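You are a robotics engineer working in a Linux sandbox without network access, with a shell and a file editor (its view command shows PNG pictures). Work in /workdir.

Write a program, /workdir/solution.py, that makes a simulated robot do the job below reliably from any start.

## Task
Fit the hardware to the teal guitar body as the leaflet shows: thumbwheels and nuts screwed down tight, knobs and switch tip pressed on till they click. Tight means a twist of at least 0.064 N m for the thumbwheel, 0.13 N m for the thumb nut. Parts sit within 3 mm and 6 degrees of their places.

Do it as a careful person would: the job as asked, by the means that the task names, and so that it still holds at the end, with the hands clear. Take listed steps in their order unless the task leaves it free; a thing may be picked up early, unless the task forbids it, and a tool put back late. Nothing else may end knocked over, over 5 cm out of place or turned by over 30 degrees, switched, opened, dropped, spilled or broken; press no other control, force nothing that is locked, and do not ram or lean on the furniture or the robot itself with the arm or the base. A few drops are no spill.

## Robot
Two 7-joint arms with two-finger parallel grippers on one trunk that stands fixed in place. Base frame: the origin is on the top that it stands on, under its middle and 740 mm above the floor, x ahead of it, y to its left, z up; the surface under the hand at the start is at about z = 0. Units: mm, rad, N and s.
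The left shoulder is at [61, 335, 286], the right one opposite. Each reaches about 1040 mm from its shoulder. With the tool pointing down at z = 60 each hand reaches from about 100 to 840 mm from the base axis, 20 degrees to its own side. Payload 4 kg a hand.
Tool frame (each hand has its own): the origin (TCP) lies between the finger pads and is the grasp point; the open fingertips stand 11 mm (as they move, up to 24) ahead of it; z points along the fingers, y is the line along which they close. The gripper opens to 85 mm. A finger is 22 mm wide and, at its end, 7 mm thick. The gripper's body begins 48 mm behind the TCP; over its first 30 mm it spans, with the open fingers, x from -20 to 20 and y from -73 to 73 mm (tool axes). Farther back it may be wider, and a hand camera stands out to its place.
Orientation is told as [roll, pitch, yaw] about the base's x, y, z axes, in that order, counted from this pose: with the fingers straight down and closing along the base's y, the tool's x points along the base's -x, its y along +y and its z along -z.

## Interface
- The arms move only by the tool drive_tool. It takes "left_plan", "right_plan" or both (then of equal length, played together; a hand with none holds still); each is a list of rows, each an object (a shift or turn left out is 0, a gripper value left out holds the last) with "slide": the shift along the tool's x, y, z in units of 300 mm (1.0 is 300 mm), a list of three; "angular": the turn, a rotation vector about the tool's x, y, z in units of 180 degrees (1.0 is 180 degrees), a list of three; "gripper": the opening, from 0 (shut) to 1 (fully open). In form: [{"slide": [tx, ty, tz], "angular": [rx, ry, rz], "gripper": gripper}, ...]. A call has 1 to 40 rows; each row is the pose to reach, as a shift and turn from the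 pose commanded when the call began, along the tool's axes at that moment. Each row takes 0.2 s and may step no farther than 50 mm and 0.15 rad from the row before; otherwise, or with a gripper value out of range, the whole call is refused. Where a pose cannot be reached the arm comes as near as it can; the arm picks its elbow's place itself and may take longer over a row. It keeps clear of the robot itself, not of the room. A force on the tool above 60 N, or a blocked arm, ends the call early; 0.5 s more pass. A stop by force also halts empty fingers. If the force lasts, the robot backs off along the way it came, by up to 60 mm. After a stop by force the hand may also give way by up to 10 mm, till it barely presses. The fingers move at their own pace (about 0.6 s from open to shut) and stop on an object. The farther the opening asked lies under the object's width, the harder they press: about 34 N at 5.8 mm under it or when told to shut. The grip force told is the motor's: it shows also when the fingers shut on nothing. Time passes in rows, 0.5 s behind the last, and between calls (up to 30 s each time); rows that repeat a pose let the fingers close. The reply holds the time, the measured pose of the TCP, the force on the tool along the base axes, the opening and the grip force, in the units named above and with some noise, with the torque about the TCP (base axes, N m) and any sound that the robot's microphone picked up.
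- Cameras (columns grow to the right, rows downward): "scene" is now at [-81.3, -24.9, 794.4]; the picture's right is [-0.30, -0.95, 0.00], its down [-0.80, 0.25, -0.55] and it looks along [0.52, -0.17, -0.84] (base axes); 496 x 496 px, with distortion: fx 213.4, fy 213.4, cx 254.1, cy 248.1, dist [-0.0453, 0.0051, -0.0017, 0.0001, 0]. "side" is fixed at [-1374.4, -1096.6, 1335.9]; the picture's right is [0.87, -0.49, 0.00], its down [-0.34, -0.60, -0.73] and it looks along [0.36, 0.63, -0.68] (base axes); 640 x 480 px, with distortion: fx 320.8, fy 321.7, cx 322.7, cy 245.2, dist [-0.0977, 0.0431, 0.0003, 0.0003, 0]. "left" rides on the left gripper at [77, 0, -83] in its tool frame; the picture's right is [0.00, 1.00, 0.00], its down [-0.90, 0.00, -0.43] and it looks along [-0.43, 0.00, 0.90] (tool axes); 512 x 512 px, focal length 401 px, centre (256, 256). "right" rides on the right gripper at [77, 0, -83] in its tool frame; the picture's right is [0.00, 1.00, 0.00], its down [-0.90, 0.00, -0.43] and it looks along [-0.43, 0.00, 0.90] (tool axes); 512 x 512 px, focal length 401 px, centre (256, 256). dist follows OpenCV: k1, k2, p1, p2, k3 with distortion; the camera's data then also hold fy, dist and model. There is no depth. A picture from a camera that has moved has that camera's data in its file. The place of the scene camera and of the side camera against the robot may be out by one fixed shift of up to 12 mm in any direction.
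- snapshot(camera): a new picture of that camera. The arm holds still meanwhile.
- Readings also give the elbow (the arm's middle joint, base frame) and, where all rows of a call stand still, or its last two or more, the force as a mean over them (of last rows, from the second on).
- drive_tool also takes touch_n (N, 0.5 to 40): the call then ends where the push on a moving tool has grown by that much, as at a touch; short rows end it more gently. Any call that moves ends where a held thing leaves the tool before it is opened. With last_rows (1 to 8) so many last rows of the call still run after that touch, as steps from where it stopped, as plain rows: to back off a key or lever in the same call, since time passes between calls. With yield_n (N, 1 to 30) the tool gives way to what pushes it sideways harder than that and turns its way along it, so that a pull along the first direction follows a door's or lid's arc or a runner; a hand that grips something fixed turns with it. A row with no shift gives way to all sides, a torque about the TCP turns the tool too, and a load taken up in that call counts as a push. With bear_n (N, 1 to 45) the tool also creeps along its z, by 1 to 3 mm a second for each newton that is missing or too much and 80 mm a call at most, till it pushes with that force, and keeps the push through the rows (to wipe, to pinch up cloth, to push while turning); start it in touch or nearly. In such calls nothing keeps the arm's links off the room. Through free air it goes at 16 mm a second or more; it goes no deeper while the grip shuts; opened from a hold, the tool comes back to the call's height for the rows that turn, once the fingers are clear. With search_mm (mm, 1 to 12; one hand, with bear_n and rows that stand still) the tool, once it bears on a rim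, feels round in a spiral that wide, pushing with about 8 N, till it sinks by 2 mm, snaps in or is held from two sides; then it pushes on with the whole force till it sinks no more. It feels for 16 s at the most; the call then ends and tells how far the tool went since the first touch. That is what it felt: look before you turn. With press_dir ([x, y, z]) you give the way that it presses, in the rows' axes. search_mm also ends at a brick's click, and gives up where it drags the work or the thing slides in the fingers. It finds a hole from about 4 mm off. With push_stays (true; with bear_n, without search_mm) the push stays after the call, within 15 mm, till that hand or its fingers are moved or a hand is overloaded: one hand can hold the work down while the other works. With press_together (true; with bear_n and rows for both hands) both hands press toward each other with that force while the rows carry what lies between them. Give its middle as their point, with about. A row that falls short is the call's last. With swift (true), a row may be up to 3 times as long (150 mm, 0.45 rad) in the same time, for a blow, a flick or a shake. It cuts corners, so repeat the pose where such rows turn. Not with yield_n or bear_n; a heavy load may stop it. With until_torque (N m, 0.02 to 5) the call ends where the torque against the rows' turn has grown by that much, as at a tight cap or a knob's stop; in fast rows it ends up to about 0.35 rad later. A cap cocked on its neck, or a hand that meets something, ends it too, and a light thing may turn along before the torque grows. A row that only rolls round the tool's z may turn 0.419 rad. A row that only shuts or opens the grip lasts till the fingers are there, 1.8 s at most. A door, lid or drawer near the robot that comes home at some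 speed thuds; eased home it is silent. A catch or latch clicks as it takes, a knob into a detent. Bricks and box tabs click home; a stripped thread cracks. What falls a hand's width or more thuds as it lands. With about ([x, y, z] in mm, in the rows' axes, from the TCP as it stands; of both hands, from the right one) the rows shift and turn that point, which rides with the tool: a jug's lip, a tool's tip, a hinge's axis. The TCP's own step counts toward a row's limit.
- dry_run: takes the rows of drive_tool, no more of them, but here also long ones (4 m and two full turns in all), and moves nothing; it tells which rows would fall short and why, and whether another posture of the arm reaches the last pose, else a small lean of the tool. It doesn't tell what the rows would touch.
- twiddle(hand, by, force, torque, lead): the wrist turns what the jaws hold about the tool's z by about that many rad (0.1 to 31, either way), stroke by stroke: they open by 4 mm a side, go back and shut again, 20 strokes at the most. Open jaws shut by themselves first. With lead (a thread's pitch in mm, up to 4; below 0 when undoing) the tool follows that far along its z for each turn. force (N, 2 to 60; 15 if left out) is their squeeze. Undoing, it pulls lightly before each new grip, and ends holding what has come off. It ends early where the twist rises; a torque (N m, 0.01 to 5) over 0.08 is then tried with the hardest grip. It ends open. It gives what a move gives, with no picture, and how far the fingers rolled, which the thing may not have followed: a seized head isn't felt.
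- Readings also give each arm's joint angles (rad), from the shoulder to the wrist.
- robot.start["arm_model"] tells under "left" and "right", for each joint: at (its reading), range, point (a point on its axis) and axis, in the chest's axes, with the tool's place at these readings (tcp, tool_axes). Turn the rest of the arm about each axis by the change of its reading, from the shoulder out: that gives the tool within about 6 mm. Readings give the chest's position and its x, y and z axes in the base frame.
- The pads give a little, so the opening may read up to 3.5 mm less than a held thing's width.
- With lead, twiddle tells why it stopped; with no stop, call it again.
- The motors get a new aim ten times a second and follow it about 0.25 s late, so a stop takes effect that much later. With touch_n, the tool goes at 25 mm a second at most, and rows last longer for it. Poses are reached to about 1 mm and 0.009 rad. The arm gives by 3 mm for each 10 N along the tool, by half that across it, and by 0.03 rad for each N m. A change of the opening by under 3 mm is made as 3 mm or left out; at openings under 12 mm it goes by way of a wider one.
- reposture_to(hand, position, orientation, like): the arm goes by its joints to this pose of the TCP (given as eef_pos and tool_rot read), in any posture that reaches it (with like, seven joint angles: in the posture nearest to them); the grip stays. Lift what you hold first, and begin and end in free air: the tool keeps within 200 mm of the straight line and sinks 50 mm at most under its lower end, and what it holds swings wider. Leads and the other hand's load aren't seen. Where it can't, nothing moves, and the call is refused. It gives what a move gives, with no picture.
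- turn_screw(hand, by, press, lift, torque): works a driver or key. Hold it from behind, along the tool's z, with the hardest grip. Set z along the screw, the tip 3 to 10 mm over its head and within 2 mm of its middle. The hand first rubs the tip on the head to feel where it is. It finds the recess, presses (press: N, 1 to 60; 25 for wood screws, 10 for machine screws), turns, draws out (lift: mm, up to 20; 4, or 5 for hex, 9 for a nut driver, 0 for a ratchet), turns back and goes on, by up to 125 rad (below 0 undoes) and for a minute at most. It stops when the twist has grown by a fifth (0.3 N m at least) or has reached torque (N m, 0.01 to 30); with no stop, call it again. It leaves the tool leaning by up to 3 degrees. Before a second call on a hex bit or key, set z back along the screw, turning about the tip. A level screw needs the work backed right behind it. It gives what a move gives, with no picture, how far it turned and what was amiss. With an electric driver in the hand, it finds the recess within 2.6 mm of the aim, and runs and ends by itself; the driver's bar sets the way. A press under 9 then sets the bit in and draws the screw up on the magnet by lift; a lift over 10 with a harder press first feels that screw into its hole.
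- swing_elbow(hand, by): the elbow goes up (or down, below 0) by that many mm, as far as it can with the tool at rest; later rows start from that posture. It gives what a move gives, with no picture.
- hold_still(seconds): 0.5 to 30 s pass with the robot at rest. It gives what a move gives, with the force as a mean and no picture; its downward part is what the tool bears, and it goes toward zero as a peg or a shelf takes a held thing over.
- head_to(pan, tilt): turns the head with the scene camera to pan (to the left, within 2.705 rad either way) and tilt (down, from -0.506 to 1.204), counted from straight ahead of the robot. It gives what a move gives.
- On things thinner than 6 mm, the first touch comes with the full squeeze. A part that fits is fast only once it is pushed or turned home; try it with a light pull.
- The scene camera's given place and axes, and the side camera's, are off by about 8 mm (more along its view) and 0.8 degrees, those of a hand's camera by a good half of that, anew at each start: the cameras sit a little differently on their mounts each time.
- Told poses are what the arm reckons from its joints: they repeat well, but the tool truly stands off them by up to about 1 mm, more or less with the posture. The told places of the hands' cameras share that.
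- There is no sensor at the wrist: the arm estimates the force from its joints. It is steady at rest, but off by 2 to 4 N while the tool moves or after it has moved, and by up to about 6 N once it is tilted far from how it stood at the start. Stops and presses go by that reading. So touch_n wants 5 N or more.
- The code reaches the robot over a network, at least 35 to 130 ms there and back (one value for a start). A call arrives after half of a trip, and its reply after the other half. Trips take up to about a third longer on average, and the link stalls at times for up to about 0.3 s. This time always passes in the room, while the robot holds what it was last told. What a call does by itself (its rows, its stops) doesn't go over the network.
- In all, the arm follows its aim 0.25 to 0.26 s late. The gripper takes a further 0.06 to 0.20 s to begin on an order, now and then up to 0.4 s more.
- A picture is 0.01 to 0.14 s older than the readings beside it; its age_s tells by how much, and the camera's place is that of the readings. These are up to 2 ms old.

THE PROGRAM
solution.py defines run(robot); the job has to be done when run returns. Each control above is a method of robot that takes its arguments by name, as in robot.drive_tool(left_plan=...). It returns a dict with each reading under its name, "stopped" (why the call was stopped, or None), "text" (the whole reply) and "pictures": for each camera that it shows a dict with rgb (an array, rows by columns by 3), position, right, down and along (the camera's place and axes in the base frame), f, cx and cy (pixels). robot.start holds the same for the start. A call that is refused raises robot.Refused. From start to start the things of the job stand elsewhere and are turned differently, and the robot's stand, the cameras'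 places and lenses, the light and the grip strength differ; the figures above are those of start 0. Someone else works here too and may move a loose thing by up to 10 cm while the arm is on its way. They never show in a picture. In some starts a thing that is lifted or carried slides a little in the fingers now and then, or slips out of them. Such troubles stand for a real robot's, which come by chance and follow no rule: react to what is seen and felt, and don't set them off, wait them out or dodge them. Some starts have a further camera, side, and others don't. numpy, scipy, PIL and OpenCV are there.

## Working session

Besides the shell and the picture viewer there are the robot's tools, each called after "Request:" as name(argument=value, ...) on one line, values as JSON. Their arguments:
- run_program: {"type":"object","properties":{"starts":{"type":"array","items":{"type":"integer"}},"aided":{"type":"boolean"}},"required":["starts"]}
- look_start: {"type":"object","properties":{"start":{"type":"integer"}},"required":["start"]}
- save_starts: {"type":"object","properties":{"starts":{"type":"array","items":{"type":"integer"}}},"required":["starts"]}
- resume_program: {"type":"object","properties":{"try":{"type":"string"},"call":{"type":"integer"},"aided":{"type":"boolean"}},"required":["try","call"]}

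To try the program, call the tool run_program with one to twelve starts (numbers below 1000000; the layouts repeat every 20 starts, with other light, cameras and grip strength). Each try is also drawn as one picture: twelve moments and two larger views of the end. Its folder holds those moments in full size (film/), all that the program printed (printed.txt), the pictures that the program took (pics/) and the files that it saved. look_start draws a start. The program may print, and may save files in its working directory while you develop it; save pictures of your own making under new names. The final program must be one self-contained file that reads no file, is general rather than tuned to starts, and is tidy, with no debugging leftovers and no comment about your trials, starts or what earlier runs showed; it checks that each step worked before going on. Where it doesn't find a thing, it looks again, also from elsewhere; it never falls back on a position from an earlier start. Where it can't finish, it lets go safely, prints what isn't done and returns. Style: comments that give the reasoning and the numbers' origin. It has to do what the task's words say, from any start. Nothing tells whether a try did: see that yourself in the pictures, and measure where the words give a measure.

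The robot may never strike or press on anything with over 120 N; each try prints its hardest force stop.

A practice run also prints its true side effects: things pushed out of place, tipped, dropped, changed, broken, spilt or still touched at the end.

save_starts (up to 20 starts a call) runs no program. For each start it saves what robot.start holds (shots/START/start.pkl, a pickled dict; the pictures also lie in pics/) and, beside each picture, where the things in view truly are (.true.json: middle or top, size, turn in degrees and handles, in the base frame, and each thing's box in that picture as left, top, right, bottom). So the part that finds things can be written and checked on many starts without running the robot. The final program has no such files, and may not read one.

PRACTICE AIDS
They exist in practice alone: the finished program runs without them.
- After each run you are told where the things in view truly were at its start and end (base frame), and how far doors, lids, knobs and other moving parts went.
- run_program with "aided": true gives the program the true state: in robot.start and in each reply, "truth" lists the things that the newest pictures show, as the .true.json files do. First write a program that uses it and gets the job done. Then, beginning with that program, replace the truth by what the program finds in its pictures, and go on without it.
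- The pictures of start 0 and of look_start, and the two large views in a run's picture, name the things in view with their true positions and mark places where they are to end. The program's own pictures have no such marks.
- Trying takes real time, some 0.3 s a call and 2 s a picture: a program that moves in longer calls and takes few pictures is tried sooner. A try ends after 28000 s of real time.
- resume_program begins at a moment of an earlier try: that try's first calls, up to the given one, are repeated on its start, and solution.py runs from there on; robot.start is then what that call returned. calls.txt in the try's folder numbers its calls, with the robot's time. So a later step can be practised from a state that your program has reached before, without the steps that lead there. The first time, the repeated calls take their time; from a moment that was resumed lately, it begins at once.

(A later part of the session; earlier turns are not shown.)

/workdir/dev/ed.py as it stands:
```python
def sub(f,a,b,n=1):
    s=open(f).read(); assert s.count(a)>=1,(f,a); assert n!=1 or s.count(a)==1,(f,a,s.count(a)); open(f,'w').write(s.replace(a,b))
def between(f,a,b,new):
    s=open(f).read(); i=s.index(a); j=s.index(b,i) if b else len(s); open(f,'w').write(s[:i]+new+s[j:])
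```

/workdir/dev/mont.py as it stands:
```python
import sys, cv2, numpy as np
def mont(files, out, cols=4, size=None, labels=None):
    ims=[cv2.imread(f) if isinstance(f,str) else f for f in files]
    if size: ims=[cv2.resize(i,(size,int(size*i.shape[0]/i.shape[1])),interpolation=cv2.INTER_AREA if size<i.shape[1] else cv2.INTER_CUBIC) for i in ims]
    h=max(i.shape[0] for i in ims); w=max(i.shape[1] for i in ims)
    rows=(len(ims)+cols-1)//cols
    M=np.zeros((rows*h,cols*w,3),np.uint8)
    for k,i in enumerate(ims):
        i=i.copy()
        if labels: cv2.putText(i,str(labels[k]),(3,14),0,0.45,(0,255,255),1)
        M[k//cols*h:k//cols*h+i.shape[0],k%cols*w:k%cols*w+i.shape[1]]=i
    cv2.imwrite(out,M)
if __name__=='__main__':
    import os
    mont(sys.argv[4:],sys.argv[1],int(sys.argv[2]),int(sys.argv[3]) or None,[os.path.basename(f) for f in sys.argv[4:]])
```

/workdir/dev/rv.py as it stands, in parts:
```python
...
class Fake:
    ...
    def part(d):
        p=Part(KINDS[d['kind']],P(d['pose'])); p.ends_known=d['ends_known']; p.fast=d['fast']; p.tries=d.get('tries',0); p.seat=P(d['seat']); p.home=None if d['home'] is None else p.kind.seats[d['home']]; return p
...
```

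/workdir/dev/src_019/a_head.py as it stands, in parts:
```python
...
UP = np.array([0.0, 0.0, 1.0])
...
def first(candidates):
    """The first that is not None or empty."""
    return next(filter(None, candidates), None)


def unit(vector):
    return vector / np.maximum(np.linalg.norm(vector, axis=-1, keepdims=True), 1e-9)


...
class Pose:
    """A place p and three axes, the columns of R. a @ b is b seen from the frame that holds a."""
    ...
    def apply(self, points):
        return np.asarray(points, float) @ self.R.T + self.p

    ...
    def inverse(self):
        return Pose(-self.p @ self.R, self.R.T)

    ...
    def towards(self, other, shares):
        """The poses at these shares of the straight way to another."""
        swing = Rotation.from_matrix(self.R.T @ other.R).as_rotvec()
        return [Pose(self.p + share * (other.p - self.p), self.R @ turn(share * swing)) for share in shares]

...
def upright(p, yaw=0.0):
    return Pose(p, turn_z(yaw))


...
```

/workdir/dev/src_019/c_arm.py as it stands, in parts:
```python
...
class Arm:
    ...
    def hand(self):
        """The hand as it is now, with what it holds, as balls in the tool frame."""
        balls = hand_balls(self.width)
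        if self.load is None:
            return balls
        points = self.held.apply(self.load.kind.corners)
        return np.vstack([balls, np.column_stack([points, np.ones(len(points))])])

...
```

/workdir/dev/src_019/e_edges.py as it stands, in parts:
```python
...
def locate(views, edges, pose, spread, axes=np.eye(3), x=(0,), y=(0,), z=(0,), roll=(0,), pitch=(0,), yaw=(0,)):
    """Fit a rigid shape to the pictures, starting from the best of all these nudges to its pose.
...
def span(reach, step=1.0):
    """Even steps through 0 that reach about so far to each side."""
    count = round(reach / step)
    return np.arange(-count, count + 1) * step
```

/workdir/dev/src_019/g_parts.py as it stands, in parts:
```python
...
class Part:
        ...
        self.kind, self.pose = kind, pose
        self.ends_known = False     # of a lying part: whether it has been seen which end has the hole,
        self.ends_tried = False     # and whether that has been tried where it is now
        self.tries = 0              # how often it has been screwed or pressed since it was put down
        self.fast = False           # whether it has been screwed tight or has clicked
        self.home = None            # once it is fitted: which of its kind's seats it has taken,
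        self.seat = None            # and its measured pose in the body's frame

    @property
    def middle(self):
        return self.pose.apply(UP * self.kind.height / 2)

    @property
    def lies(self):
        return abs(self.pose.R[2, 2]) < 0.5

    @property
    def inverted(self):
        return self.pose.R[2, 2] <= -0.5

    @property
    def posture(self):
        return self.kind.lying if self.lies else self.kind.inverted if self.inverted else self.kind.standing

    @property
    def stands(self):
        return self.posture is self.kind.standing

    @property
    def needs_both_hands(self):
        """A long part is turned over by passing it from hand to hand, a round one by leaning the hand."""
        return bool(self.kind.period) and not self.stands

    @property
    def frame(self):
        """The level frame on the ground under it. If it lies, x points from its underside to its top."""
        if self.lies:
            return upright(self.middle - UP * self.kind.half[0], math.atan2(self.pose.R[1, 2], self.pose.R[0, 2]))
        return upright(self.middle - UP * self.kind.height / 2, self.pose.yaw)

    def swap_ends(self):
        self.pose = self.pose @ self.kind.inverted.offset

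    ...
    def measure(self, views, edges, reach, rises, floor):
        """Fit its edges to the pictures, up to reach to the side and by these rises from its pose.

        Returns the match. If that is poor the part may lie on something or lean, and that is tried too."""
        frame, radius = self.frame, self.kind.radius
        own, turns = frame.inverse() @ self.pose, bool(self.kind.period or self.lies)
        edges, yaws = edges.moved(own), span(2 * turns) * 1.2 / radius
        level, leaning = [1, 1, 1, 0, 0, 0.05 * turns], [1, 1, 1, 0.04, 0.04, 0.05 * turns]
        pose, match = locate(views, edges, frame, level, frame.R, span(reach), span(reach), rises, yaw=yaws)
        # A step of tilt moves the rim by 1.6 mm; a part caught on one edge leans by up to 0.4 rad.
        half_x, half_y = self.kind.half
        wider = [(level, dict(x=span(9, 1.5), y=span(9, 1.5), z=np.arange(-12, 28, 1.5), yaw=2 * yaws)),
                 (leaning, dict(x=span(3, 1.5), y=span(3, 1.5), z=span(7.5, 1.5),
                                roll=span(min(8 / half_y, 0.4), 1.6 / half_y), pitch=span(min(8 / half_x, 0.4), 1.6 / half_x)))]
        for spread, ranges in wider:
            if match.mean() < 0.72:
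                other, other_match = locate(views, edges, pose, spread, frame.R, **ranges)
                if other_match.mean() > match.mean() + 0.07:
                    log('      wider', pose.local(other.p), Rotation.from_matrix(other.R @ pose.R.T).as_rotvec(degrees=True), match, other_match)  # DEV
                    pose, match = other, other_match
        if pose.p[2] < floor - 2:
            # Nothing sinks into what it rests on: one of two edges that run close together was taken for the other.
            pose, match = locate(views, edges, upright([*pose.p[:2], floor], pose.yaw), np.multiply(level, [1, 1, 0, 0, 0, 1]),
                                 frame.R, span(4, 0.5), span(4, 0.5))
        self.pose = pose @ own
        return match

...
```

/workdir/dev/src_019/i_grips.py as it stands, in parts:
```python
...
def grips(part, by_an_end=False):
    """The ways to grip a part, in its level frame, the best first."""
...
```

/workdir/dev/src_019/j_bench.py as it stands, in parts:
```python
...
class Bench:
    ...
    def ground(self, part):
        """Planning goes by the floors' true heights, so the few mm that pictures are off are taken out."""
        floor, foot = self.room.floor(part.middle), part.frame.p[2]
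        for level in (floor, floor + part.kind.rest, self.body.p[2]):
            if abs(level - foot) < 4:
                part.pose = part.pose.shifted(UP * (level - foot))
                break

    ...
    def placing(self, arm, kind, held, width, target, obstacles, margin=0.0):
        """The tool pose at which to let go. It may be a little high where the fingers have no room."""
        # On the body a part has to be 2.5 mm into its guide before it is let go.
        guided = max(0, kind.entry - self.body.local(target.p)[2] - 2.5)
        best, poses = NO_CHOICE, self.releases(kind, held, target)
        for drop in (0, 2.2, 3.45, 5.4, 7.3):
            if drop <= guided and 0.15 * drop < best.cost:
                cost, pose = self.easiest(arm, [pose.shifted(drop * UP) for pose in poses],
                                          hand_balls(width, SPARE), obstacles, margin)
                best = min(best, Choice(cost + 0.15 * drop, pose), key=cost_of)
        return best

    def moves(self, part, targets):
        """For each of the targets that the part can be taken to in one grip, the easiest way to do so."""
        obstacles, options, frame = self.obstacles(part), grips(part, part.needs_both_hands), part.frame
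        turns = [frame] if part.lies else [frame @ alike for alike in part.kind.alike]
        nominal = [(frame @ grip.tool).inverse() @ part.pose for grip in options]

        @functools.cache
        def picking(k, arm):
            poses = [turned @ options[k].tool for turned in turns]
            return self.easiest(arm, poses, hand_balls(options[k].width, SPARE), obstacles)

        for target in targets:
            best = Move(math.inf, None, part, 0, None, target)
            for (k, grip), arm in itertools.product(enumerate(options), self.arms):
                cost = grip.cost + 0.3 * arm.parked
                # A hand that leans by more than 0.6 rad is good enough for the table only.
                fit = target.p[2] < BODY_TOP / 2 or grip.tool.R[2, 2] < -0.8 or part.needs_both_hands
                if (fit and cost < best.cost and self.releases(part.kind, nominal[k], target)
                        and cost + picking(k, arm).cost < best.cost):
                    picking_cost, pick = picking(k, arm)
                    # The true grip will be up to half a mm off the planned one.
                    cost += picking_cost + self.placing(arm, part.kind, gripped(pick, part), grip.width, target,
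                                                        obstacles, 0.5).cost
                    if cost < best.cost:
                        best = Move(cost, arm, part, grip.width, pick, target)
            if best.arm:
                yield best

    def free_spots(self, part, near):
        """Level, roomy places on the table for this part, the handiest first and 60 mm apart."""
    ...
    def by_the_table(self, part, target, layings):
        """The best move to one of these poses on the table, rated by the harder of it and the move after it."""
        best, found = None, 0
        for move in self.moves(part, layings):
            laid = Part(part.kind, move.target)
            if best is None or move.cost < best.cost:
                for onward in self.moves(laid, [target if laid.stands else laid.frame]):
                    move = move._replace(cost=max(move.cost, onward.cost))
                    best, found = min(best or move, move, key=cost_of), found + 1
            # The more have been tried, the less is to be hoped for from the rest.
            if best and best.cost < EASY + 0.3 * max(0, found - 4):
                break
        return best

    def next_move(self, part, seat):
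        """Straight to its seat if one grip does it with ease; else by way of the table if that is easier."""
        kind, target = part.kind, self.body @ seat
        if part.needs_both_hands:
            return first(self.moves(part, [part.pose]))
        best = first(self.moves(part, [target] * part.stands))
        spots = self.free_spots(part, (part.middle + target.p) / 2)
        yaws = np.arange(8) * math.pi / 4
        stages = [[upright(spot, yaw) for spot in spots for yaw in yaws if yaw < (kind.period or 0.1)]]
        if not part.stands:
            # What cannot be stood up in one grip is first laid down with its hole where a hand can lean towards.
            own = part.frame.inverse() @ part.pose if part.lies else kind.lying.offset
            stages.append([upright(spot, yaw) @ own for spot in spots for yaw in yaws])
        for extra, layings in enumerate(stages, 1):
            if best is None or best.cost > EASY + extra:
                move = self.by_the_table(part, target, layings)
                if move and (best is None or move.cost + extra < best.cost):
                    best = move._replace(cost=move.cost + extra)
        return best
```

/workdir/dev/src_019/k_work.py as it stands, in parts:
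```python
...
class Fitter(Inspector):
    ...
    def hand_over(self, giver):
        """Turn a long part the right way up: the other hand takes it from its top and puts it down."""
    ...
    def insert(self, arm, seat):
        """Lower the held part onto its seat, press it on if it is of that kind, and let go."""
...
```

```bash
cd /workdir; tail -n +301 src/k_work.py; cat dev/tail.py; cat dev/build.sh
```

```text
            pose = Pose(place, axes)
            stops = [(arm, tool @ Pose(-UP * back)) for back in (0, STAND_OFF)
                     for arm, tool in ((giver, pose), (taker, pose @ held @ grip.tool))]
            # Neither hand points upwards or reaches across from the other's side.
            if all(stop.R[2, 2] < 0.2 and arm.side * stop.R[1, 2] < 0.05 for arm, stop in stops):
                strain = sum(arm.strain(stop) for arm, stop in stops)
                options += [(strain + place[2] / 100 + self.bad_luck(giver, pose), pose, stops)] * (strain < math.inf)
        obstacles = self.obstacles()
        for _, pose, stops in sorted(options, key=lambda option: option[0]):
            if all(self.clearance(arm, [stop], mine, obstacles, 10)[0] > 0 for arm, stop in stops):
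                return pose, grip
        raise Trouble(f'there is no room to turn the {giver.load.kind.name} over')

    def hand_over(self, giver):
        """Turn a long part the right way up: the other hand takes it from its top and puts it down."""
        part, taker = giver.load, self.other(giver)
        pose, grip = self.meeting(giver)
        self.go(giver, pose)
        self.refit_held(giver, giver.look())
        part.pose = giver.pose @ giver.held
        pick = part.pose @ grip.tool
        taker.grip(grip.width + SPARE)
        with self.attempt(giver, pose):
            self.travel(taker, pick @ Pose(-UP * STAND_OFF))
            try:
                taker.slide(pick @ Pose(-UP * 35))
                taker.settle()
                taker.feel(pick, step=3)
                log('met', taker.pose.local(pick.p), np.degrees(taker.pose.gap(pick)[1]), taker.read('contact_force'))  # DEV
                if taker.pose.gap(pick)[0] > 2.5:
                    raise Trouble(f'the {taker.name} hand does not get round the {part.kind.name}')
                self.shut(taker, part, grip.width, pick)
                giver.load = None
            finally:
                # Whichever hand does not have the part backs out.
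                leaving = giver if taker.load is part else taker
                leaving.grip(max(leaving.width, grip.width) + SPARE)
                leaving.slide(leaving.aim @ Pose(-UP * STAND_OFF))
        self.set_aside(taker)

    # ---- fitting

    def line_up(self, arm, seat):
        """Bring the held part over its seat and measure both. Returns the tool pose at which to let go."""
        kind, least = arm.load.kind, 0.45
        for _ in range(4):
            _, pose = self.placing(arm, kind, arm.held, arm.across, self.body @ seat, self.obstacles())
            if pose is None:
                raise Trouble(f'the {kind.name} cannot be brought to its seat in this grip')
            release = self.body.inverse() @ pose @ arm.held
            hover = pose.shifted(UP * (max(kind.entry, 8) + HOVER - release.p[2]))
            views = self.look_twice(arm, hover, (self.body @ seat).apply(kind.corners))
            self.refit_held(arm, views[-1])
            if not self.refit_body(views, seat, kind, [view.tool @ arm.held for view in views], least):
                # If it is where it was after all, the pictures are merely poor.
                least = 0.45 if self.regain_body(arm) else 0.2
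                continue
            goal = self.body @ release @ arm.held.inverse()
            distance, angle = goal.gap(pose)
            if distance < 5 and angle < 0.08:
                return goal
        raise Trouble(f'the {kind.name} and its seat are not seen clearly enough')

    def insert(self, arm, seat):
        """Lower the held part onto its seat, press it on if it is of that kind, and let go."""
        part, kind = arm.load, arm.load.kind
        goal = self.line_up(arm, seat)

        def depth(pose):
            return kind.entry - self.body.local((pose @ arm.held).p)[2]

        entry, full = goal.shifted(UP * depth(goal)), kind.entry - seat.p[2]
        # A threaded part stops where its thread begins, and one that is pressed on 2 mm before its click.
        wanted = min(depth(goal), full - THREADS.get(kind, 2 * (kind in PRESSED_ON))) - 1.2
        arm.approach(entry, (16, 11, 7, 3.5))
        unloaded, arm.heard_click = arm.lift, False
        log('above', arm.pose.p - entry.p, np.degrees(arm.pose.gap(goal)[1]), 'depth wanted', wanted)  # DEV
        lead_in = corner_first(entry, arm.held) if kind in PICKUPS else []
        arm.feel(*lead_in, goal.shifted(-UP * 1.2))
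        log('lowered', arm.pose.p - entry.p, np.degrees(arm.pose.gap(goal)[1]), 'depth', depth(arm.pose), 'force', arm.read('contact_force'), 'lift', arm.lift - unloaded)  # DEV
        if depth(arm.pose) < wanted:
            arm.slide(Pose(arm.aim.p, goal.R))
            arm.push(10, search_mm=6 if self.bad_luck(arm, goal) else 4)
            log('searched', arm.pose.p - entry.p, 'depth', depth(arm.pose), 'force', arm.read('contact_force'))  # DEV
        if depth(arm.pose) < min(wanted, 6):
            self.failures.append((arm, goal))
            arm.ease(unloaded)
            arm.slide(arm.aim.shifted(UP * HOVER))
            raise Trouble(f'the {kind.name} does not go onto its seat')
        # The pads hold about 27 N along the fingers; off its shaft, so much would turn the part over.
        for force in (19, 26):
            if kind in PRESSED_ON and not arm.heard_click and (force < 20 or depth(arm.pose) > wanted):
                arm.push(force)
                log('pressed', force, 'depth', depth(arm.pose), arm.heard_click)  # DEV
        part.fast = kind in PRESSED_ON and arm.heard_click
        arm.ease(unloaded)
        log('eased', 'depth', depth(arm.pose), 'lift', arm.lift - unloaded)  # DEV
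        self.let_go(arm)
        self.examine(arm, arm.aim, part, seat)

    def started(self, kind, seat):
        """The part that is on this seat's guide and only needs screwing or pressing home, if any."""
        for part in self.parts:
            # What does not go home in two tries is taken off again, unless it is screwed fast.
            if part.kind is kind and part.seat is None and (part.tries < 2 or part.fast and kind in THREADS):
                home = self.home_for(part, seat)
                (x, y, z), angle = home.local(part.pose.p), home.gap(part.pose)[1]
                if math.hypot(x, y) < 2.5 + kind.radius / 30 and z < kind.entry - seat.p[2] - 1 and angle < 0.25:
                    return part
        return None

    def come_over(self, part, seat, poses, width):
        """Bring a hand over a started part and look again. Returns the arm and the best of these poses."""
        before = part.pose.p
        try:
            arm, pose = self.handiest(poses, hand_balls(width, SPARE), self.obstacles(part))
        except OutOfReach:
            part.tries += 1
            raise
        arm.grip(2 * part.kind.radius + SPARE)
        self.examine(arm, self.hover_over(part, pose), part, seat)
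        return arm, pose.shifted(part.pose.p - before)

    def tighten(self, part, seat):
        kind, hold = part.kind, holds(part.kind)[0]
        poses = [upright(part.pose.p) @ alike @ tool_for(hold, 0, -PAD_HALF) for alike in kind.alike]
        arm, pose = self.come_over(part, seat, poses, hold.width)
        if self.started(kind, seat) is not part:
            return
        part.tries += 1
        pose.p[:2] = self.body.apply(seat.p)[:2]
        way = max(0, self.body.local(part.pose.p)[2] - seat.p[2])
        arm.approach(pose, (kind.height + 14, kind.height + 7, kind.height + 2))
        if arm.feel(pose, step=3) > 2:
            raise Trouble(f'the fingers do not get round the {kind.name}')
        turns, stopped = 0.0, None
        for _ in range(14):
            # One turn a call. The arm does not follow steps as fine as the thread, so it is set down in between.
            before, stopped = stopped, arm.call('twiddle', hand=arm.name, by=2 * math.pi, lead=PITCH, force=25,
                                                torque=TORQUES[kind])
            rolled = float(re.search(r'fingers rolled: *(-?[\d.]+)', arm.reply['text']).group(1))
            turns += rolled / (2 * math.pi)
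            arm.settle()
            log('twiddled', rolled, stopped, 'off', arm.pose.p - pose.p, 'way', way, 'width', arm.width, 'F', arm.read('contact_force'))  # DEV
            # A single stop may be a mere snag; tight is what stops again without turning on.
            if before and stopped and rolled < 0.3:
                part.fast = 'torque' in stopped
                break
            axes = turn_z(arm.pose.yaw - pose.yaw) @ pose.R
            arm.slide(Pose(pose.p - UP * min(turns * PITCH, way), axes))
        arm.grip(2 * kind.radius + SPARE)
        arm.slide(self.hover_over(part, arm.aim))
        self.examine(arm, self.hover_over(part, pose), part, seat)

    def press_home(self, part, seat):
        """Press with the shut fingertips: hard on a part that has not clicked, lightly on one that hangs."""
        kind, clicks = part.kind, part.kind in PRESSED_ON
        spots = part.pose.apply(lifted(kind.outline * (0 if clicks else 0.85), kind.height))
        spots = spots[np.argsort(-spots[:, 2])[:1 if clicks else 2]]
        poses = [tool_for(Hold(0, heading, 0, *spot), lean, 0 if lean else -PAD_HALF) for spot in spots
                 for heading in np.arange(12) * math.pi / 6 for lean in (0, 0.15, 0.3)]
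        arm, pose = self.come_over(part, seat, poses, 0)
        if self.started(kind, seat) is not part:
            return
        part.tries += 1
        arm.grip(0)
        arm.approach(pose, (12, 4))
        unloaded = arm.lift
        arm.feel(pose.shifted(-UP * 6))
        arm.push(36 if clicks else 8)
        log('pressed home', arm.pose.p - pose.p, arm.heard_click)  # DEV
        arm.ease(unloaded)
        arm.slide(self.hover_over(part, arm.aim))
        # Having borne more than any push fit needs, it is judged by its height alone.
        part.fast = clicks
        arm.grip(2 * kind.radius + SPARE)
        self.examine(arm, arm.aim, part, seat)

    # ---- the job

    def step_towards(self, kind, seat):
        """Do the next thing that brings a part of this kind nearer to being fitted."""
        for arm in self.arms:
            if arm.load is not None:
                return self.insert(arm, seat)
        part = self.started(kind, seat)
        if part is not None:
            return (self.tighten if kind in THREADS else self.press_home)(part, seat)
        loose = [part for part in self.parts if part.kind is kind and part.seat is None]
        if not loose:
            return self.seek(kind)
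        # One that lies on the body may be in the way of the other.
        loose = [part for part in loose if part.middle[2] > BODY_TOP - 10] or loose
        for part in loose:
            if part.lies and kind in PRESSED_ON and not part.ends_known and not part.ends_tried:
                return self.tell_ends(part)
        moves = [move for move in (self.next_move(part, seat) for part in loose) if move]
        if not moves:
            # Either more pictures open a way, or it is no such part and is looked for anew.
            self.look_round(loose[0])
            if self.next_move(loose[0], seat) is None:
                self.missing(loose[0])
            raise Trouble(f'no hand had room to take a {kind.name}')
        target = self.body @ seat
        move = min(moves, key=cost_of)
        log('move', kind.name, move.arm.name, 'cost', round(move.cost, 2), 'w', move.width, 'lean', round(math.asin(move.pick.R[2, 0]), 2), 'from', move.part.middle, 'to', move.target.p)  # DEV
        if not self.take(move):
            return None
        if move.target.gap(target)[0] < 1:
            return self.insert(move.arm, seat)
        if move.part.needs_both_hands:
            return self.hand_over(move.arm)
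        return self.put_down(move.arm, move.target)

    def recover(self, arm, regrip):
        """After trouble: look for what has fallen, and get an empty hand up out of whatever it is in."""
        arm.settle()
        part = arm.load
        if arm.lost_load:
            arm.load, part.pose = None, arm.pose @ arm.held
            self.parts.remove(part)
            arm.slide(arm.aim.shifted(UP * 30 * (arm.aim.p[2] < 130)))
            self.seek(part.kind, part.middle)
        elif part is not None and (regrip or not part.stands):
            self.set_aside(arm)
        elif part is None and not arm.parked and arm.aim.p[2] < 130:
            arm.grip(arm.width + SPARE)
            arm.slide(arm.aim.shifted(UP * 40))

    def fit(self, kind, seat):
        troubles = 0
        for _ in range(36):
            if seat not in self.free_seats(kind):
                return
            log_step(self, kind, seat)  # DEV
            try:
                self.step_towards(kind, seat)
            except Trouble as trouble:
                log('TROUBLE', trouble)  # DEV
                troubles += 1
                if troubles > 11:
                    raise
                print(f'Trying again: {trouble}.')
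                for arm in self.arms:
                    with contextlib.suppress(Trouble):
                        self.recover(arm, troubles % 2 == 0)
        raise Trouble(f'the {kind.name} does not end up fitted')

    def finish(self):
        """Put down whatever is still held, take the hands away and tell what is not done."""
        for arm in self.arms:
            with contextlib.suppress(Trouble):
                if arm.load is not None:
                    self.set_aside(arm)
            if arm.lost_load:
                arm.load = None
        for arm in self.arms * 2:
            with contextlib.suppress(Trouble):
                self.park(arm)
        undone = [kind.name for kind in LEAFLET_ORDER for _ in self.free_seats(kind)]
        print('Not done: ' + ', '.join(undone) + '.' if undone else 'All parts are fitted.')


def run(robot):
    fitter = Fitter(robot)
    try:
        fitter.survey()
        for kind in LEAFLET_ORDER:
            for seat in kind.seats:
                fitter.fit(kind, seat)
    except Trouble as trouble:
        print(f'Stopped: {trouble}.')
    finally:
        fitter.finish()


import pickle, time, traceback
np.set_printoptions(suppress=True, linewidth=220, precision=2)
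cv2.setNumThreads(1)
class Cut(BaseException): pass
_CUT = []; _LOG = []; _T = [0.0]; _N = [0]; _VIEWS = []; _FITS = []
def log(*a):
    if not _LOG: _LOG.append(open('log.txt', 'w'))
    print(f'{_T[0]:6.0f} #{_N[0]}', *[round(float(x), 2) if isinstance(x, (float, np.floating)) else x for x in a], file=_LOG[0], flush=True)
def log_call(arm, control, args):
    r = arm.reply; _T[0] = r['time']
    if _T[0] > globals().get('CUT', 4800) and not _CUT: _CUT.append(1); raise Cut('time is up')
    extra = [l for l in r['text'].split('\n') if l and not re.match(r'(time|left_|right_|chest|head pan|stops so far|(left|right) joints allow)', l)]
    if r['stopped'] or extra: log('      ', control, {k: v for k, v in args.items() if not k.endswith('plan')}, '->', r['stopped'], '|', ' / '.join(extra)[:260])
def log_view(arm, view):
    _N[0] += 1
    _VIEWS.append(dict(n=_N[0], arm=arm.name, jpg=cv2.imencode('.png', view.rgb.astype(np.uint8))[1] if False else None, told=(view.told.p, view.told.R), focal=view.focal, centre=view.centre, mount=arm.mount, grey=arm.grey, tool=(view.tool.p, view.tool.R), w=arm.width, t=_T[0],
        load=arm.load and arm.load.kind.name, held=arm.load and (arm.held.p, arm.held.R)))
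    view.n = _N[0]
    with open('views.pkl', 'ab') as f: pickle.dump(_VIEWS[-1], f)
def log_fit(views, edges, pose):
    with open('fits.pkl', 'ab') as f: pickle.dump(([v.n for v in views], pose.p, pose.R, edges.name), f)
def log_state(b):
    pickle.dump(dict(body=(b.body.p, b.body.R), parts=[(p.kind.name, p.pose.p, p.pose.R) for p in b.parts], heights=b.room.heights, mat=b.room.mat, mounts=[a.mount for a in b.arms], greys=[a.grey for a in b.arms]), open('state.pkl', 'wb'))
def log_step(b, kind, seat):
    log('---', kind.name, seat.p)
    P = lambda p: p and (p.p, p.R)
    part = lambda p: dict(kind=p.kind.name, pose=P(p.pose), ends_known=p.ends_known, fast=p.fast, tries=p.tries, seat=P(p.seat), home=p.home and p.kind.seats.index(p.home))
    with open('steps.pkl', 'ab') as f: pickle.dump(dict(n=_N[0], t=_T[0], kind=kind.name, seat=kind.seats.index(seat), body=P(b.body), parts=[part(p) for p in b.parts], phantoms=[part(p) for p in b.phantoms],
        failures=[(b.arms.index(a), P(p)) for a, p in b.failures], plank=[(p.polygon, p.top) for p in b.plank], overviews=[v.n for v in b.overviews],
        arms=[dict(reply={k: v for k, v in a.reply.items() if k != 'pictures'}, aim=P(a.aim), parked=a.parked, load=a.load and b.parts.index(a.load), held=P(a.held), holding=a.holding) for a in b.arms]), f)
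def run(robot):
    fitter = Fitter(robot)
    try:
        fitter.survey()
        gave = 0
        for kind in globals().get('only', lambda f: LEAFLET_ORDER)(fitter):
            for seat in kind.seats:
                try:
                    if gave < 3: fitter.fit(kind, seat)
                except Exception as trouble:
                    gave += 1
                    print('gave up', trouble); log('GAVE UP', traceback.format_exc()); fitter.finish()
    except (Exception, Cut) as trouble: print('Stopped', trouble); log('STOP', traceback.format_exc())
    try: fitter.finish()
    except Exception: log(traceback.format_exc()); print(traceback.format_exc()[-400:])
    import resource; log('END cpu', time.process_time(), 'MB', resource.getrusage(0).ru_maxrss // 1024)

def drill(f, kind, how, rng):
    """Dev only: let a part fall, or mislead the program about which way up it is; then let it stand the part up again."""
    seat = kind.seats[0]
    log('=== drill', kind.name, how)
    for _ in range(4):
        loose = [p for p in f.parts if p.kind is kind and p.seat is None]
        move = f.next_move(loose[0], seat)
        if how == 'lie':
            loose[0].swap_ends(); move = f.next_move(loose[0], seat); marks, kind.marks = kind.marks, np.zeros((0, 2)); edges = kind.edges
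            kind.edges = edges + edges.moved(kind.inverted.offset)[len(solid(kind.outline, 0, kind.height).points):]
            try: ok = f.take(move)
            finally:
                kind.marks, kind.edges = marks, edges
                if not move.arm.load: loose[0].swap_ends()
        else: ok = f.take(move)
        if ok: break
    arm = move.arm
    if how == 'lie': f.hand_over(arm)
    else:
        spots = f.free_spots(arm.load, arm.pose.p)[:8] if how != 'body' else [f.body.apply([rng.uniform(-120, 100), rng.uniform(-70, 70), 0]) for _ in range(8)]
        poses = [Pose(s + UP * rng.uniform(90, 130), tool_axes(rng.uniform(0, 6.28), rng.uniform(-.3, .6)) @ turn([rng.choice([-1, 1]) * rng.uniform(.7, 1.5), 0, 0])) for s in spots for _ in range(40)]
        poses = [p for p in poses if arm.strain(p) < 1 and f.clearance(arm, [p], arm.hand(), f.obstacles() + f.idle_arm(arm), 15)[0] > 0]
        for p in poses:
            with contextlib.suppress(Trouble):
                f.go(arm, p); break
        arm.grip(arm.width + 25); arm.grip(0); arm.settle(); log('dropped at', arm.pose.p)
        f.recover(arm, False)
    done = []
    def insert(arm, seat):
        part = arm.load; f.set_aside(arm); log('drill done', kind.name, part.middle); print('drill done', kind.name, part.middle.round()); part.home = seat; done.append(part)
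    def next_move(part, seat):
        return Fitter.next_move(f, part, seat)
    f.insert = insert
    keep = [p for p in f.parts if p.kind is kind and any(np.linalg.norm(o.middle - p.middle[:2]) < 3 for o in f.origins)]
    for p in keep: p.seat = f.body.inverse() @ p.pose
    try: f.fit(kind, seat)
    finally:
        del f.insert
        for p in done: p.home = None
        for p in keep: p.seat = None

def drills(f, plans):
    key = int(abs(f.robot.start['left_eef_pos'][0]) * 10 + abs(f.robot.start['right_eef_pos'][1]) * 1000)
    rng = np.random.default_rng(key)
    for kind, how in plans:
        try: drill(f, kind, how, rng)
        except Exception as trouble:
            print('drill failed', kind.name, trouble); log('DRILL FAILED', traceback.format_exc()); f.finish()
    return []
#!/bin/bash
# usage: build.sh final | build.sh dev [extra python]
cd /workdir
if [ "$1" = final ]; then cat src/*.py | grep -v '# DEV$' > solution.py
else cat src/*.py dev/tail.py > solution.py; echo "$2" >> solution.py; fi
python -c "import ast;ast.parse(open('solution.py').read())" && wc -l solution.py
```

```bash
cd /workdir; cat dev/rv.py dev/ds.py dev/ed.py; cat dev/t_f.py; python dev/stat2.py 019
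```

```text
"""Views of a run: R=load('012_start9'); R[n] is a View."""
from ds import *
import json,os
from mont import mont
def stream(f):
    out=[]
    if not os.path.exists(f): return out
    with open(f,'rb') as h:
        while True:
            try: out.append(pickle.load(h))
            except EOFError: return out
class Run:
    def __init__(s,name):
        s.d=glob.glob('/workdir/runs/'+name+'*')[0] if not os.path.isdir('/workdir/runs/'+name) else '/workdir/runs/'+name
        s.meta={m['n']:m for m in stream(s.d+'/views.pkl')}
        s.fits=stream(s.d+'/fits.pkl')
        s.state=pickle.load(open(s.d+'/state.pkl','rb')) if os.path.exists(s.d+'/state.pkl') else None
        s.files=[(f,json.load(open(f[:-3]+'json'))) for f in sorted(glob.glob(s.d+'/pics/*.png'),key=lambda f:int(os.path.basename(f).split('_')[0])) if ('left' in f or 'right' in f) and not os.path.basename(f).startswith('000_')]
    def file(s,n):
        m=s.meta[n]
        if n<=len(s.files) and np.linalg.norm(np.array(s.files[n-1][1]['position'])-m['told'][0])<0.3: return s.files[n-1][0]
        c=[(np.linalg.norm(np.array(j['position'])-m['told'][0])+0.001*abs(k+1-n),f) for k,(f,j) in enumerate(s.files)]
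        d,f=min(c); assert d<1,('no picture',n); return f
    def __getitem__(s,n):
        m=s.meta[n]; p,R=m['told']
        v=View(dict(rgb=cv2.imread(s.file(n))[...,::-1],position=p,right=R[:,0],down=R[:,1],along=R[:,2],f=m['focal'][0],fy=m['focal'][1],cx=m['centre'][0],cy=m['centre'][1]))
        k=int(m['arm']=='right')
        v.remount(m['mount'] if np.any(m['mount']) or not s.state else s.state['mounts'][k]); v.grey=m['grey'] if m['grey'] is not None or not s.state else s.state['greys'][k]
        v.tool=Pose(*m['tool']); v.n=n; v.meta=m
        for c in hand_corners(m['w']): v.hide(v.tool.apply(c))
        return v
KINDS={k.name:k for k in LEAFLET_ORDER}
def crop(v,at,half=60,zoom=4,edges=(),gamma=1.0):
    c=v.project(np.array(at,float)); x0,y0=int(c[0])-half,int(c[1])-half
    im=(255*(v.rgb[...,::-1]/255)**gamma).astype(np.uint8)
    M=np.array([[zoom,0,-x0*zoom+(zoom-1)/2],[0,zoom,-y0*zoom+(zoom-1)/2]],float)
    im=cv2.warpAffine(im,M,(2*half*zoom,)*2,flags=cv2.INTER_CUBIC)
    for e,col in zip(edges,[(0,0,255),(0,255,0),(255,0,255)]):
        for p in v.project(e.points[e.seen_from(v.camera.p)]):
            q=M@[p[0],p[1],1]; cv2.circle(im,(int(round(q[0])),int(round(q[1]))),1,col,-1)
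    cv2.putText(im,'#%d'%v.n,(3,14),0,0.5,(0,255,255),1)
    return im

class Fake:
    """Enough of a robot for planning."""
    class Refused(Exception): pass
    start={f'{n}_{k}':v for n in('left','right') for k,v in (('eef_pos',[0,0,0]),('tool_rot',[0,0,0]),('gripper_width',85))}
    start['pictures']={n:dict(rgb=np.zeros((512,512,3)),position=[0,0,0],right=[1,0,0],down=[0,1,0],along=[0,0,1],f=401,cx=256,cy=256) for n in ('left','right')}
def set_pose(arm,pose,w=None):
    r=arm.reply=dict(arm.reply); n=arm.name
    r[n+'_eef_pos']=pose.p; r[n+'_tool_rot']=Rotation.from_matrix(pose.R@np.diag([-1.,1,-1])).as_euler('xyz')
    r[n+'_joint angles']=arm.joints_for(pose); r[n+'_elbow']=arm.elbow_for(pose)[1]; arm.aim=pose
    if w is not None: r[n+'_gripper_width']=w
def offline(b):
    for a in b.arms:
        a.can_follow=lambda rows:True; a.raise_elbow=lambda:None; a.settle=lambda:None
        def drive(rows,opening=None,a=a,**o): set_pose(a,rows[-1],opening); a.last=rows
        a.drive=drive
    return b
def from_survey(R):
    b=Fitter(Fake); s=R.state; b.body=Pose(*s['body']); b.parts=[Part(KINDS[k],Pose(p,Rm)) for k,p,Rm in s['parts']]
    b.overviews=[R[n] for n in R.meta if R.meta[n]['grey'] is None]
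    for a,m,g in zip(b.arms,s['mounts'],s['greys']): a.mount=m; a.grey=g; set_pose(a,a.parking()); a.parked=True
    b.first_views=list(b.overviews); b.origins=[p.prism() for p in b.parts]; b.map_room(); return offline(b)

def from_step(R,n):
    """The state at the last step that began at or before picture n."""
    s=[s for s in stream(R.d+'/steps.pkl') if s['n']<=n][-1]; b=from_survey(R); P=lambda x:x and Pose(*x)
    def part(d):
        p=Part(KINDS[d['kind']],P(d['pose'])); p.ends_known=d['ends_known']; p.fast=d['fast']; p.tries=d.get('tries',0); p.seat=P(d['seat']); p.home=None if d['home'] is None else p.kind.seats[d['home']]; return p
    extra=len(s['overviews'])>len(b.overviews)
    b.body=P(s['body']); b.parts=[part(d) for d in s['parts']]; b.phantoms=[part(d) for d in s['phantoms']]; b.failures=[(b.arms[x[0]],P(x[1])) for x in s['failures'] if isinstance(x[0],int)]; b.plank=[Prism(p,t,.5) for p,t in s['plank']]
    if extra: b.overviews=[R[k] for k in s['overviews']]; b.map_room()
    for a,d in zip(b.arms,s['arms']):
        a.reply=d['reply']; a.aim=P(d['aim']); a.parked=d['parked']; a.load=None if d['load'] is None else b.parts[d['load']]; a.held=P(d['held']); a.holding=d['holding']; a.across=a.holding+1
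    b.kind=KINDS[s['kind']]; b.seat=b.kind.seats[s['seat']]
    return b
import pickle,glob,sys,time,numpy as np
sys.path.insert(0,'/workdir/dev')
exec(''.join(open(f).read() for f in sorted(glob.glob('/workdir/src/*.py'))))
cv2.setNumThreads(1)
np.set_printoptions(suppress=True,linewidth=200,precision=2)
def dataset(L):
    f=f'/workdir/runs/011_start{L}/data.pkl' if L in (8,10) or L>=12 else f'/workdir/runs/010_start{L}/data.pkl'
    return pickle.load(open(f,'rb'))
TRUTH=pickle.load(open('/workdir/dev/truth.pkl','rb'))
NAME={'guitar bridge':'bridge','tailpiece spacer':'spacer'}
C=pickle.load(open('/workdir/dev/cal.pkl','rb'))
def mkview(x,m,w=85):
    v=View(x['pic']).remount(m)
    for c in hand_corners(w): v.hide(Pose(x['p'],x['R']).apply(c))
    return v
def views(L):
    d=dataset(L); out=[]
    for a in ('left','right'):
        if (L,a) in C:
            m,p,y=C[L,a]
            V=[mkview(x,m) for x in d['data'] if x['tag']=='survey' and x['arm']==a]
            g=mat_colour(V,upright(p,y))
            for v in V: v.grey=g
            out+=V
    return out
def log(*a): print(*a)
def log_call(*a): pass
log_view=log_fit=log_state=log_step=log_call
def sub(f,a,b,n=1):
    s=open(f).read(); assert s.count(a)>=1,(f,a); assert n!=1 or s.count(a)==1,(f,a,s.count(a)); open(f,'w').write(s.replace(a,b))
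def between(f,a,b,new):
    s=open(f).read(); i=s.index(a); j=s.index(b,i) if b else len(s); open(f,'w').write(s[:i]+new+s[j:])
"""t_f.py run n n ...: the logged fits that end at these pictures."""
import sys; sys.path.insert(0,'/workdir/dev')
from rv import *
R=Run(sys.argv[1]); ims=[]
for last in sys.argv[2:]:
    f=[f for f in R.fits if f[0][-1]==int(last)][-1]; pose=Pose(f[1],f[2]); k=KINDS[f[3]]
    for n in f[0]:
        v=R[n]; h=int(np.clip(1.5*401*(k.radius+4)/np.linalg.norm(v.camera.p-pose.p),50,200))
        ims.append(cv2.resize(crop(v,pose.apply(UP*k.height/2),h,max(2,200//h),[k.edges.moved(pose)],.7),(400,400)))
w=min(4,len(ims)); ims+=[ims[0]*0]*(-len(ims)%w)
cv2.imwrite('/workdir/dev/v/m.png',np.vstack([np.hstack(ims[k:k+w]) for k in range(0,len(ims),w)]))
thumbwheel 24 searched 1
 58 #49 ('19.16', '-0.15') low 2.3 at [-0.15 0.22] -> [-0.95 1.02 -14.28] seat [0.06 -0.13 4.71] angle 0.0 body [0.02 0.19 0.09] 0.02 match [0.73 0.75] 
bridge 12 searched 2
 54 #57 ('14.0', '-0.15') low 8.2 at [0.36 0.1 ] -> [0.06 0.5 -9.42] seat [-0.17 -0.86 -0.35] angle 0.4 body [1.01 0.08 -0.57] -0.03 match [0.74 0.75] 
 59 #57 ('14.0', '-0.6') low 0.8 at [0.03 -0.1 ] -> [-3.07 0.2 -10.77] seat [-0.57 -0.68 0.03] angle 0.0 body [-0.07 -0.03 0.01] -0.02 match [0.63 0.65] 
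spacer 24 searched 2
 49 #63 ('16.14', '0.15') low 4.2 at [-0.07 0. ] -> [0.23 -1.3 -32.95] seat [-0.42 -0.26 -0.54] angle 0.0 body [0.13 -0.02 0.16] -0.03 match [0.74 0.74] 
 57 #69 ('16.14', '-0.15') low 28.6 at [-0.02 -0.57] -> [-0.72 0.83 -28.87] seat [-0.95 -0.45 -1.07] angle 0.0 body [-0.74 0.57 -0.88] 0.12 match [0.72 0.74] 
tailpiece 12 searched 0
thumb nut 24 searched 1
 47 #97 ('19.16', '-0.3') low 0.5 at [0.45 -0.05] -> [0.75 0.55 -4.01] seat [0.11 -0.44 5.91] angle 0.0 body [0.57 0.18 0.15] 0.07 match [0.75 0.64] 
bridge pickup 12 searched 2
 47 #107 ('70', '0.0') low 10.6 at [-0.36 0.12] -> [-0.26 -0.38 -10.83] seat [-0.24 0.28 0.8 ] angle 1.3 body [0. 0.01 -0.01] -0.04 match [0.8 0.76] 
 51 #119 ('70', '-0.3') low 10.8 at [-0.2 0.22] -> [0.7 -0.08 -10.79] seat [0.03 0.14 0.03] angle 1.1 body [-0.09 -0.36 0.61] -0.11 match [0.75 0.7 ] 
neck pickup 12 searched 1
 57 #107 ('38', '0.0') low 10.2 at [-0.46 0.17] -> [0.54 0.57 -11.6 ] seat [-0.25 -0.12 -0.46] angle 1.4 body [-0.77 -0.28 -0.21] -0.43 match [0.82 0.73] 
pickup ring 25 searched 8
 42 #122 ('10.2', '0.0') low 0.1 at [0.28 -0.4 ] -> [-1.22 0.7 -3.57] seat [0.87 0.63 -0.12] angle 0.3 body [-0.54 0.23 0.99] -0.01 match [0.87 0.78] 
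 48 #117 ('10.2', '0.0') low 1.4 at [0. 0.82] -> [-8.7 0.02 -10.94] seat [-0.87 -4.96 4.99] angle 6.9 body [0.14 -0.32 0.36] -0.1 match [0.81 0.73] 
 48 #161 ('10.2', '0.0') low -6.5 at [0.71 -0.2 ] -> [4.41 -0.4 3.29] seatNone body [-0.03 -0.29 0.42] -0.14 match [0.74 0.73] 
 48 #168 ('10.2', '0.0') low -6.4 at [-0.1 0.14] -> [1.1 1.54 6.21] seatNone body [0.01 -0.23 0.13] 0.1 match [0.74 0.69] 
 48 #173 ('10.2', '-0.15') low -7.0 at [1.43 -0.11] -> [-1.57 -0.51 7.02] seatNone body [-0.16 0.11 -0.07] 0.01 match [0.69 0.48] 
 50 #136 ('10.2', '-0.15') low 0.7 at [0.5 0.17] -> [-4.1 -0.73 -10.34] seat [0.63 -3.55 5.44] angle 7.1 body [0.16 -0.58 -0.43] -0.04 match [0.82 0.7 ] 
 51 #137 ('48', '0.0') low 0.8 at [0.44 0.3 ] -> [-1.16 1.8 -11.32] seat [1.3 0.95 -0.01] angle 0.1 body [0.39 -0.16 -0.24] 0.08 match [0.84 0.64] 
 58 #115 ('10.2', '0.0') low -0.8 at [0.57 0.68] -> [-2.03 -0.52 -4.24] seat [1.11 -0.8 -0.96] angle 0.2 body [0.38 -0.21 1.29] -0.11 match [0.8 0.74] 
pickguard 10 searched 3
 42 #128 ('42.8', '0.0') low 6.3 at [0.1 0.67] -> [1.4 1.77 -7.02] seat [-0.4 0.69 0.14] angle 0.2 body [0.65 -0.29 -0.74] 0.04 match [0.71 0.85] 
 51 #147 ('42.8', '-0.15') low 1.4 at [-0.28 0.25] -> [-0.28 2.65 -7.55] seat [0.82 0.63 3.19] angle 15.2 body [1. -0.38 0.49] 0.37 match [0.77 0.57] 
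 59 #125 ('42.8', '0.0') low 6.1 at [0.36 -0.19] -> [-0.24 3.01 -7.54] seat [-0.97 0.12 0.3 ] angle 1.0 body [0.13 -0.17 0.25] -0.14 match [0.87 0.83] 
switch ring 9 searched 0
switch tip 9 searched 0
tone knob 18 searched 3
 52 #158 ('25.22', '0.0') low 0.7 at [0.15 -0.61] -> [0.95 -0.41 -9.63] seat [0.56 -0.06 0.74] angle 0.0 body [0.16 -0.54 0.39] 0.11 match [0.54 0.69] 
 54 #154 ('25.22', '0.0') low 7.6 at [0.65 -1.26] -> [0.45 -1.16 -8.67] seat [0.14 0.27 -1.04] angle 0.0 body [-0.12 0.74 -0.31] -0.07 match [0.56 0.68] 
 57 #161 ('25.22', '-0.15') low 8.2 at [0.72 0.33] -> [0.42 0.73 -8.18] seat [-0.76 0.28 -0.92] angle 0.0 body [0.16 -0.22 0.04] -0.12 match [0.72 0.81] 
volume knob 18 searched 2
 57 #169 ('25.22', '0.0') low 0.6 at [-0.3 -0.62] -> [-1.3 -1.92 -10.01] seat [0.33 -0.15 -1.29] angle 0.0 body [-0.13 0.04 0.77] -0.16 match [0.78 0.43] 
 57 #177 ('25.22', '-0.15') low 2.8 at [0.35 -0.45] -> [0.05 -1.05 -10.16] seat [-0.17 -0.31 -0.9 ] angle 0.0 body [-0.05 0.07 -0.26] 0.09 match [0.65 0.7 ] 
```

```bash
cd /workdir; for s in 48 50 51; do echo "=== $s"; grep -n -E "pickup ring|pickguard" runs/019_start$s/log.txt | grep -E "seat|seek|found|---" | cut -c1-200 | head -14; done
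```

```text
=== 48
6:   210 #33 found pickup ring [ 328.93 -471.63    6.  ] 1.89   0.98
7:   210 #33 found pickguard [ 520.14 -396.29   13.5 ] -1.09   0.98
8:   210 #33 found pickup ring [ 504.37 -576.87    4.  ] 1.62   0.95
237:  1858 #113 --- pickup ring [0. 0. 0.]
251:  1933 #119 seat pickup ring off [-0.87 -4.96  4.99] angle 6.9 match [0.95 0.92]
252:  1933 #119 --- pickup ring [0. 0. 0.]
253:  1970 #126 seek pickup ring [(0.55, 351.0, -87.0, 53.0), (0.0, 347.0, -186.0, 50.0)]
254:  1970 #126 found pickup ring [350.77 -86.88  50.59] -1.57   0.55
256:  1974 #126 --- pickup ring [0. 0. 0.]
258:  1988 #128 seat pickup ring off [-0.6   0.99  6.73] angle 2.9 match [0.59 0.64]
262:  2009 #130 seat pickup ring off [-3.63 -3.75 -0.09] angle 0.1 match [0.48 0.43]
263:  2009 #130 --- pickup ring [0. 0. 0.]
264:  2047 #137 seek pickup ring [(0.0, 349.0, -87.0, 48.0), (0.0, 350.0, -187.0, 49.0)]
265:  2086 #141 seek pickup ring [(0.25, 539.0, 156.0, 5.0), (0.18, 161.0, -410.0, 4.0), (0.15, 166.0, -227.0, 5.0)]
=== 50
8:   234 #33 found pickup ring [ 362.56 -550.53    6.  ] 0.68   0.97
10:   234 #33 found pickguard [ 477.01 -438.61   13.5 ] -1.52   0.96
12:   234 #33 found pickup ring [ 286.01 -417.41    6.  ] 1.67   0.94
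237:  1865 #108 --- pickup ring [0. 0. 0.]
244:  1908 #112 seek pickup ring [(0.25, 116.0, -240.0, 5.0), (0.18, 116.0, -470.0, 5.0), (0.18, 116.0, -481.0, 5.0)]
245:  1933 #116 seek pickup ring [(0.28, 321.0, -624.0, 3.0), (0.27, 226.0, -624.0, 3.0), (0.26, 227.0, -662.0, 5.0)]
246:  1963 #120 seek pickup ring [(0.3, 231.0, -622.0, 6.0), (0.29, 321.0, -624.0, 2.0), (0.28, 225.0, -624.0, 1.0)]
247:  1990 #124 seek pickup ring [(0.28, 320.0, -623.0, -1.0), (0.28, 224.0, -624.0, -1.0), (0.27, 230.0, -622.0, 5.0)]
248:  2025 #128 seek pickup ring [(0.28, 320.0, -623.0, -3.0), (0.28, 226.0, -622.0, 3.0), (0.27, 230.0, -622.0, 4.0)]
250:  2056 #132 seek pickup ring [(0.28, 319.0, -623.0, -3.0), (0.27, 229.0, -622.0, 4.0), (0.26, 225.0, -623.0, 1.0)]
251:  2056 #132 --- pickup ring [0. 0. 0.]
266:  2129 #138 seat pickup ring off [ 0.63 -3.55  5.44] angle 7.1 match [0.85 0.77]
267:  2129 #138 --- pickup ring [0. 0. 0.]
270:  2142 #140 seat pickup ring off [ 0.61 -3.59  5.29] angle 7.1 match [0.87 0.82]
=== 51
8:   226 #33 found pickup ring [ 570.64 -423.72    4.  ] 2.57   0.98
9:   226 #33 found pickup ring [ 406.93 -303.16    6.  ] 1.74   0.97
11:   226 #33 found pickguard [ 390.88 -416.25   15.5 ] -1.21   0.95
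244:  2008 #127 --- pickup ring [0. 0. 0.]
255:  2060 #133 seat pickup ring off [ 0.05  0.63 -0.77] angle 0.3 match [0.95 0.89]
256:  2060 #133 --- pickup ring [97.  0.  0.]
270:  2139 #139 seat pickup ring off [ 1.3   0.95 -0.01] angle 0.1 match [0.95 0.89]
271:  2139 #139 --- pickguard [ 82. -72.   6.]
278:  2179 #143 seek pickguard [(0.98, 389.0, -415.0, 16.0), (0.8, 388.0, -415.0, 5.0), (0.52, 388.0, -415.0, 3.0)]
279:  2179 #143 found pickguard [ 389.31 -415.32   15.5 ] -1.06   0.98
280:  2179 #143 --- pickguard [ 82. -72.   6.]
295:  2254 #149 seat pickguard off [0.82 0.63 3.19] angle 15.2 match [0.85 0.93]
296:  2254 #149 --- pickguard [ 82. -72.   6.]
297:  2292 #156 seek pickguard [(0.91, 278.0, -120.0, 54.0), (0.88, 278.0, -120.0, 50.0), (0.54, 277.0, -119.0, 48.0)]
```

```bash
cd /workdir; cat > dev/p1.py <<'EOF'
import sys; sys.path.insert(0,'/workdir/dev')
from ed import *
G='src/g_parts.py'
between(G,'''    @property
    def needs_both_hands(self):''','''    def swap_ends(self):''','''    @property
    def overturned(self):
        """A long part is stood up by passing it from hand to hand, a round one by leaning the hand."""
        return bool(self.kind.period) and not self.stands

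    @property
    def up(self):
        """The normal of the side that is on top."""
        x, _, z = self.pose.R.T
        normal = z if not self.lies else x if self.kind.period else unit(UP - z[2] * z)
        return normal if normal[2] > 0 else -normal

    @property
    def leans(self):
        """Whether one end is over 5 mm higher than the other, as when it is caught on something."""
        return np.ptp(self.pose.apply(self.kind.corners) @ (UP - self.up)) > 5

    @property
    def frame(self):
        """The frame under it, level unless it leans. If it lies, x points from its underside to its top."""
        up = self.up if self.leans else UP
        ahead, depth = (self.pose.R[:, 2], self.kind.half[0]) if self.lies else (self.pose.R[:, 0], self.kind.height / 2)
        across = unit(np.cross(up, ahead))
        return Pose(self.middle - depth * up, np.column_stack([np.cross(across, up), across, up]))

''')
sub(G,'''        pose, match = locate(views, edges, frame, level, frame.R, span(reach), span(reach), rises, yaw=yaws)
''','''        usual = leaning if self.leans else level
        pose, match = locate(views, edges, frame, usual, frame.R, span(reach), span(reach), rises, yaw=yaws)
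''')
sub(G,'wider = [(level, dict(','wider = [(usual, dict(')

J='src/j_bench.py'
sub(J,'''        for level in (floor, floor + part.kind.rest, self.body.p[2]):
            if abs(level - foot) < 4:''','''        for level in (floor, floor + part.kind.rest, self.body.p[2]):
            if abs(level - foot) < 4 and not part.leans:''')
sub(J,'for drop in (0, 2.2, 3.45, 5.4, 7.3):','for drop in (0, 2.2, 3.45, 5.4, 7.3, 10):')
sub(J,'grips(part, part.needs_both_hands), part.frame','grips(part, part.overturned), part.frame')
sub(J,'''or part.needs_both_hands
''','''or part.overturned
''')
sub(J,'''                for onward in self.moves(laid, [target if laid.stands else laid.frame]):''',
'''                for onward in self.moves(laid, [target if laid.stands else laid.pose if laid.overturned else laid.frame]):''')
between(J,'''        """Straight to its seat if one grip does it with ease''','''        for extra, layings in enumerate(stages, 1):''','''        """Straight to its seat if one grip does it with ease; else by way of the table if that is easier.

        A part that leans settles anyhow as the fingers shut, so it is always laid flat first."""
        kind, target = part.kind, self.body @ seat
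        if part.overturned and not part.leans:
            return first(self.moves(part, [part.pose]))
        best = first(self.moves(part, [target] * (part.stands and not part.leans)))
        spots = self.free_spots(part, (part.middle + target.p) / 2)
        yaws = np.arange(8) * math.pi / 4
        stages = [[upright(spot, yaw) for spot in spots for yaw in yaws if yaw < (kind.period or 0.1)]]
        if not part.stands:
            # What cannot be stood up in one grip is first laid down with its hole where a hand can lean towards.
            own = part.frame.inverse() @ part.pose if part.lies or kind.period else kind.lying.offset
            stages.append([upright(spot, yaw) @ own for spot in spots for yaw in yaws])
''')
K='src/k_work.py'
sub(K,'''        if move.part.needs_both_hands:
            return self.hand_over(move.arm)''','''        if move.part.overturned and not leaned:
            return self.hand_over(move.arm)''')
EOF
python dev/p1.py; grep -n "needs_both" src/*.py dev/*.py | cut -c1-140
```

```text
dev/e2.py:75:    def needs_both_hands(self):
dev/e2.py:145:        turns = [frame] if part.lies else''','''        obstacles, options, frame = self.obstacles(part), grips(part, part.nee
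dev/e2.py:151:''','''        if part.needs_both_hands:
dev/e2.py:294:        if move.part.needs_both_hands:
dev/p1.py:5:    def needs_both_hands(self):''','''    def swap_ends(self):''','''    @property
dev/p1.py:42:sub(J,'grips(part, part.needs_both_hands), part.frame','grips(part, part.overturned), part.frame')
dev/p1.py:43:sub(J,'''or part.needs_both_hands
dev/p1.py:64:sub(K,'''        if move.part.needs_both_hands:
```

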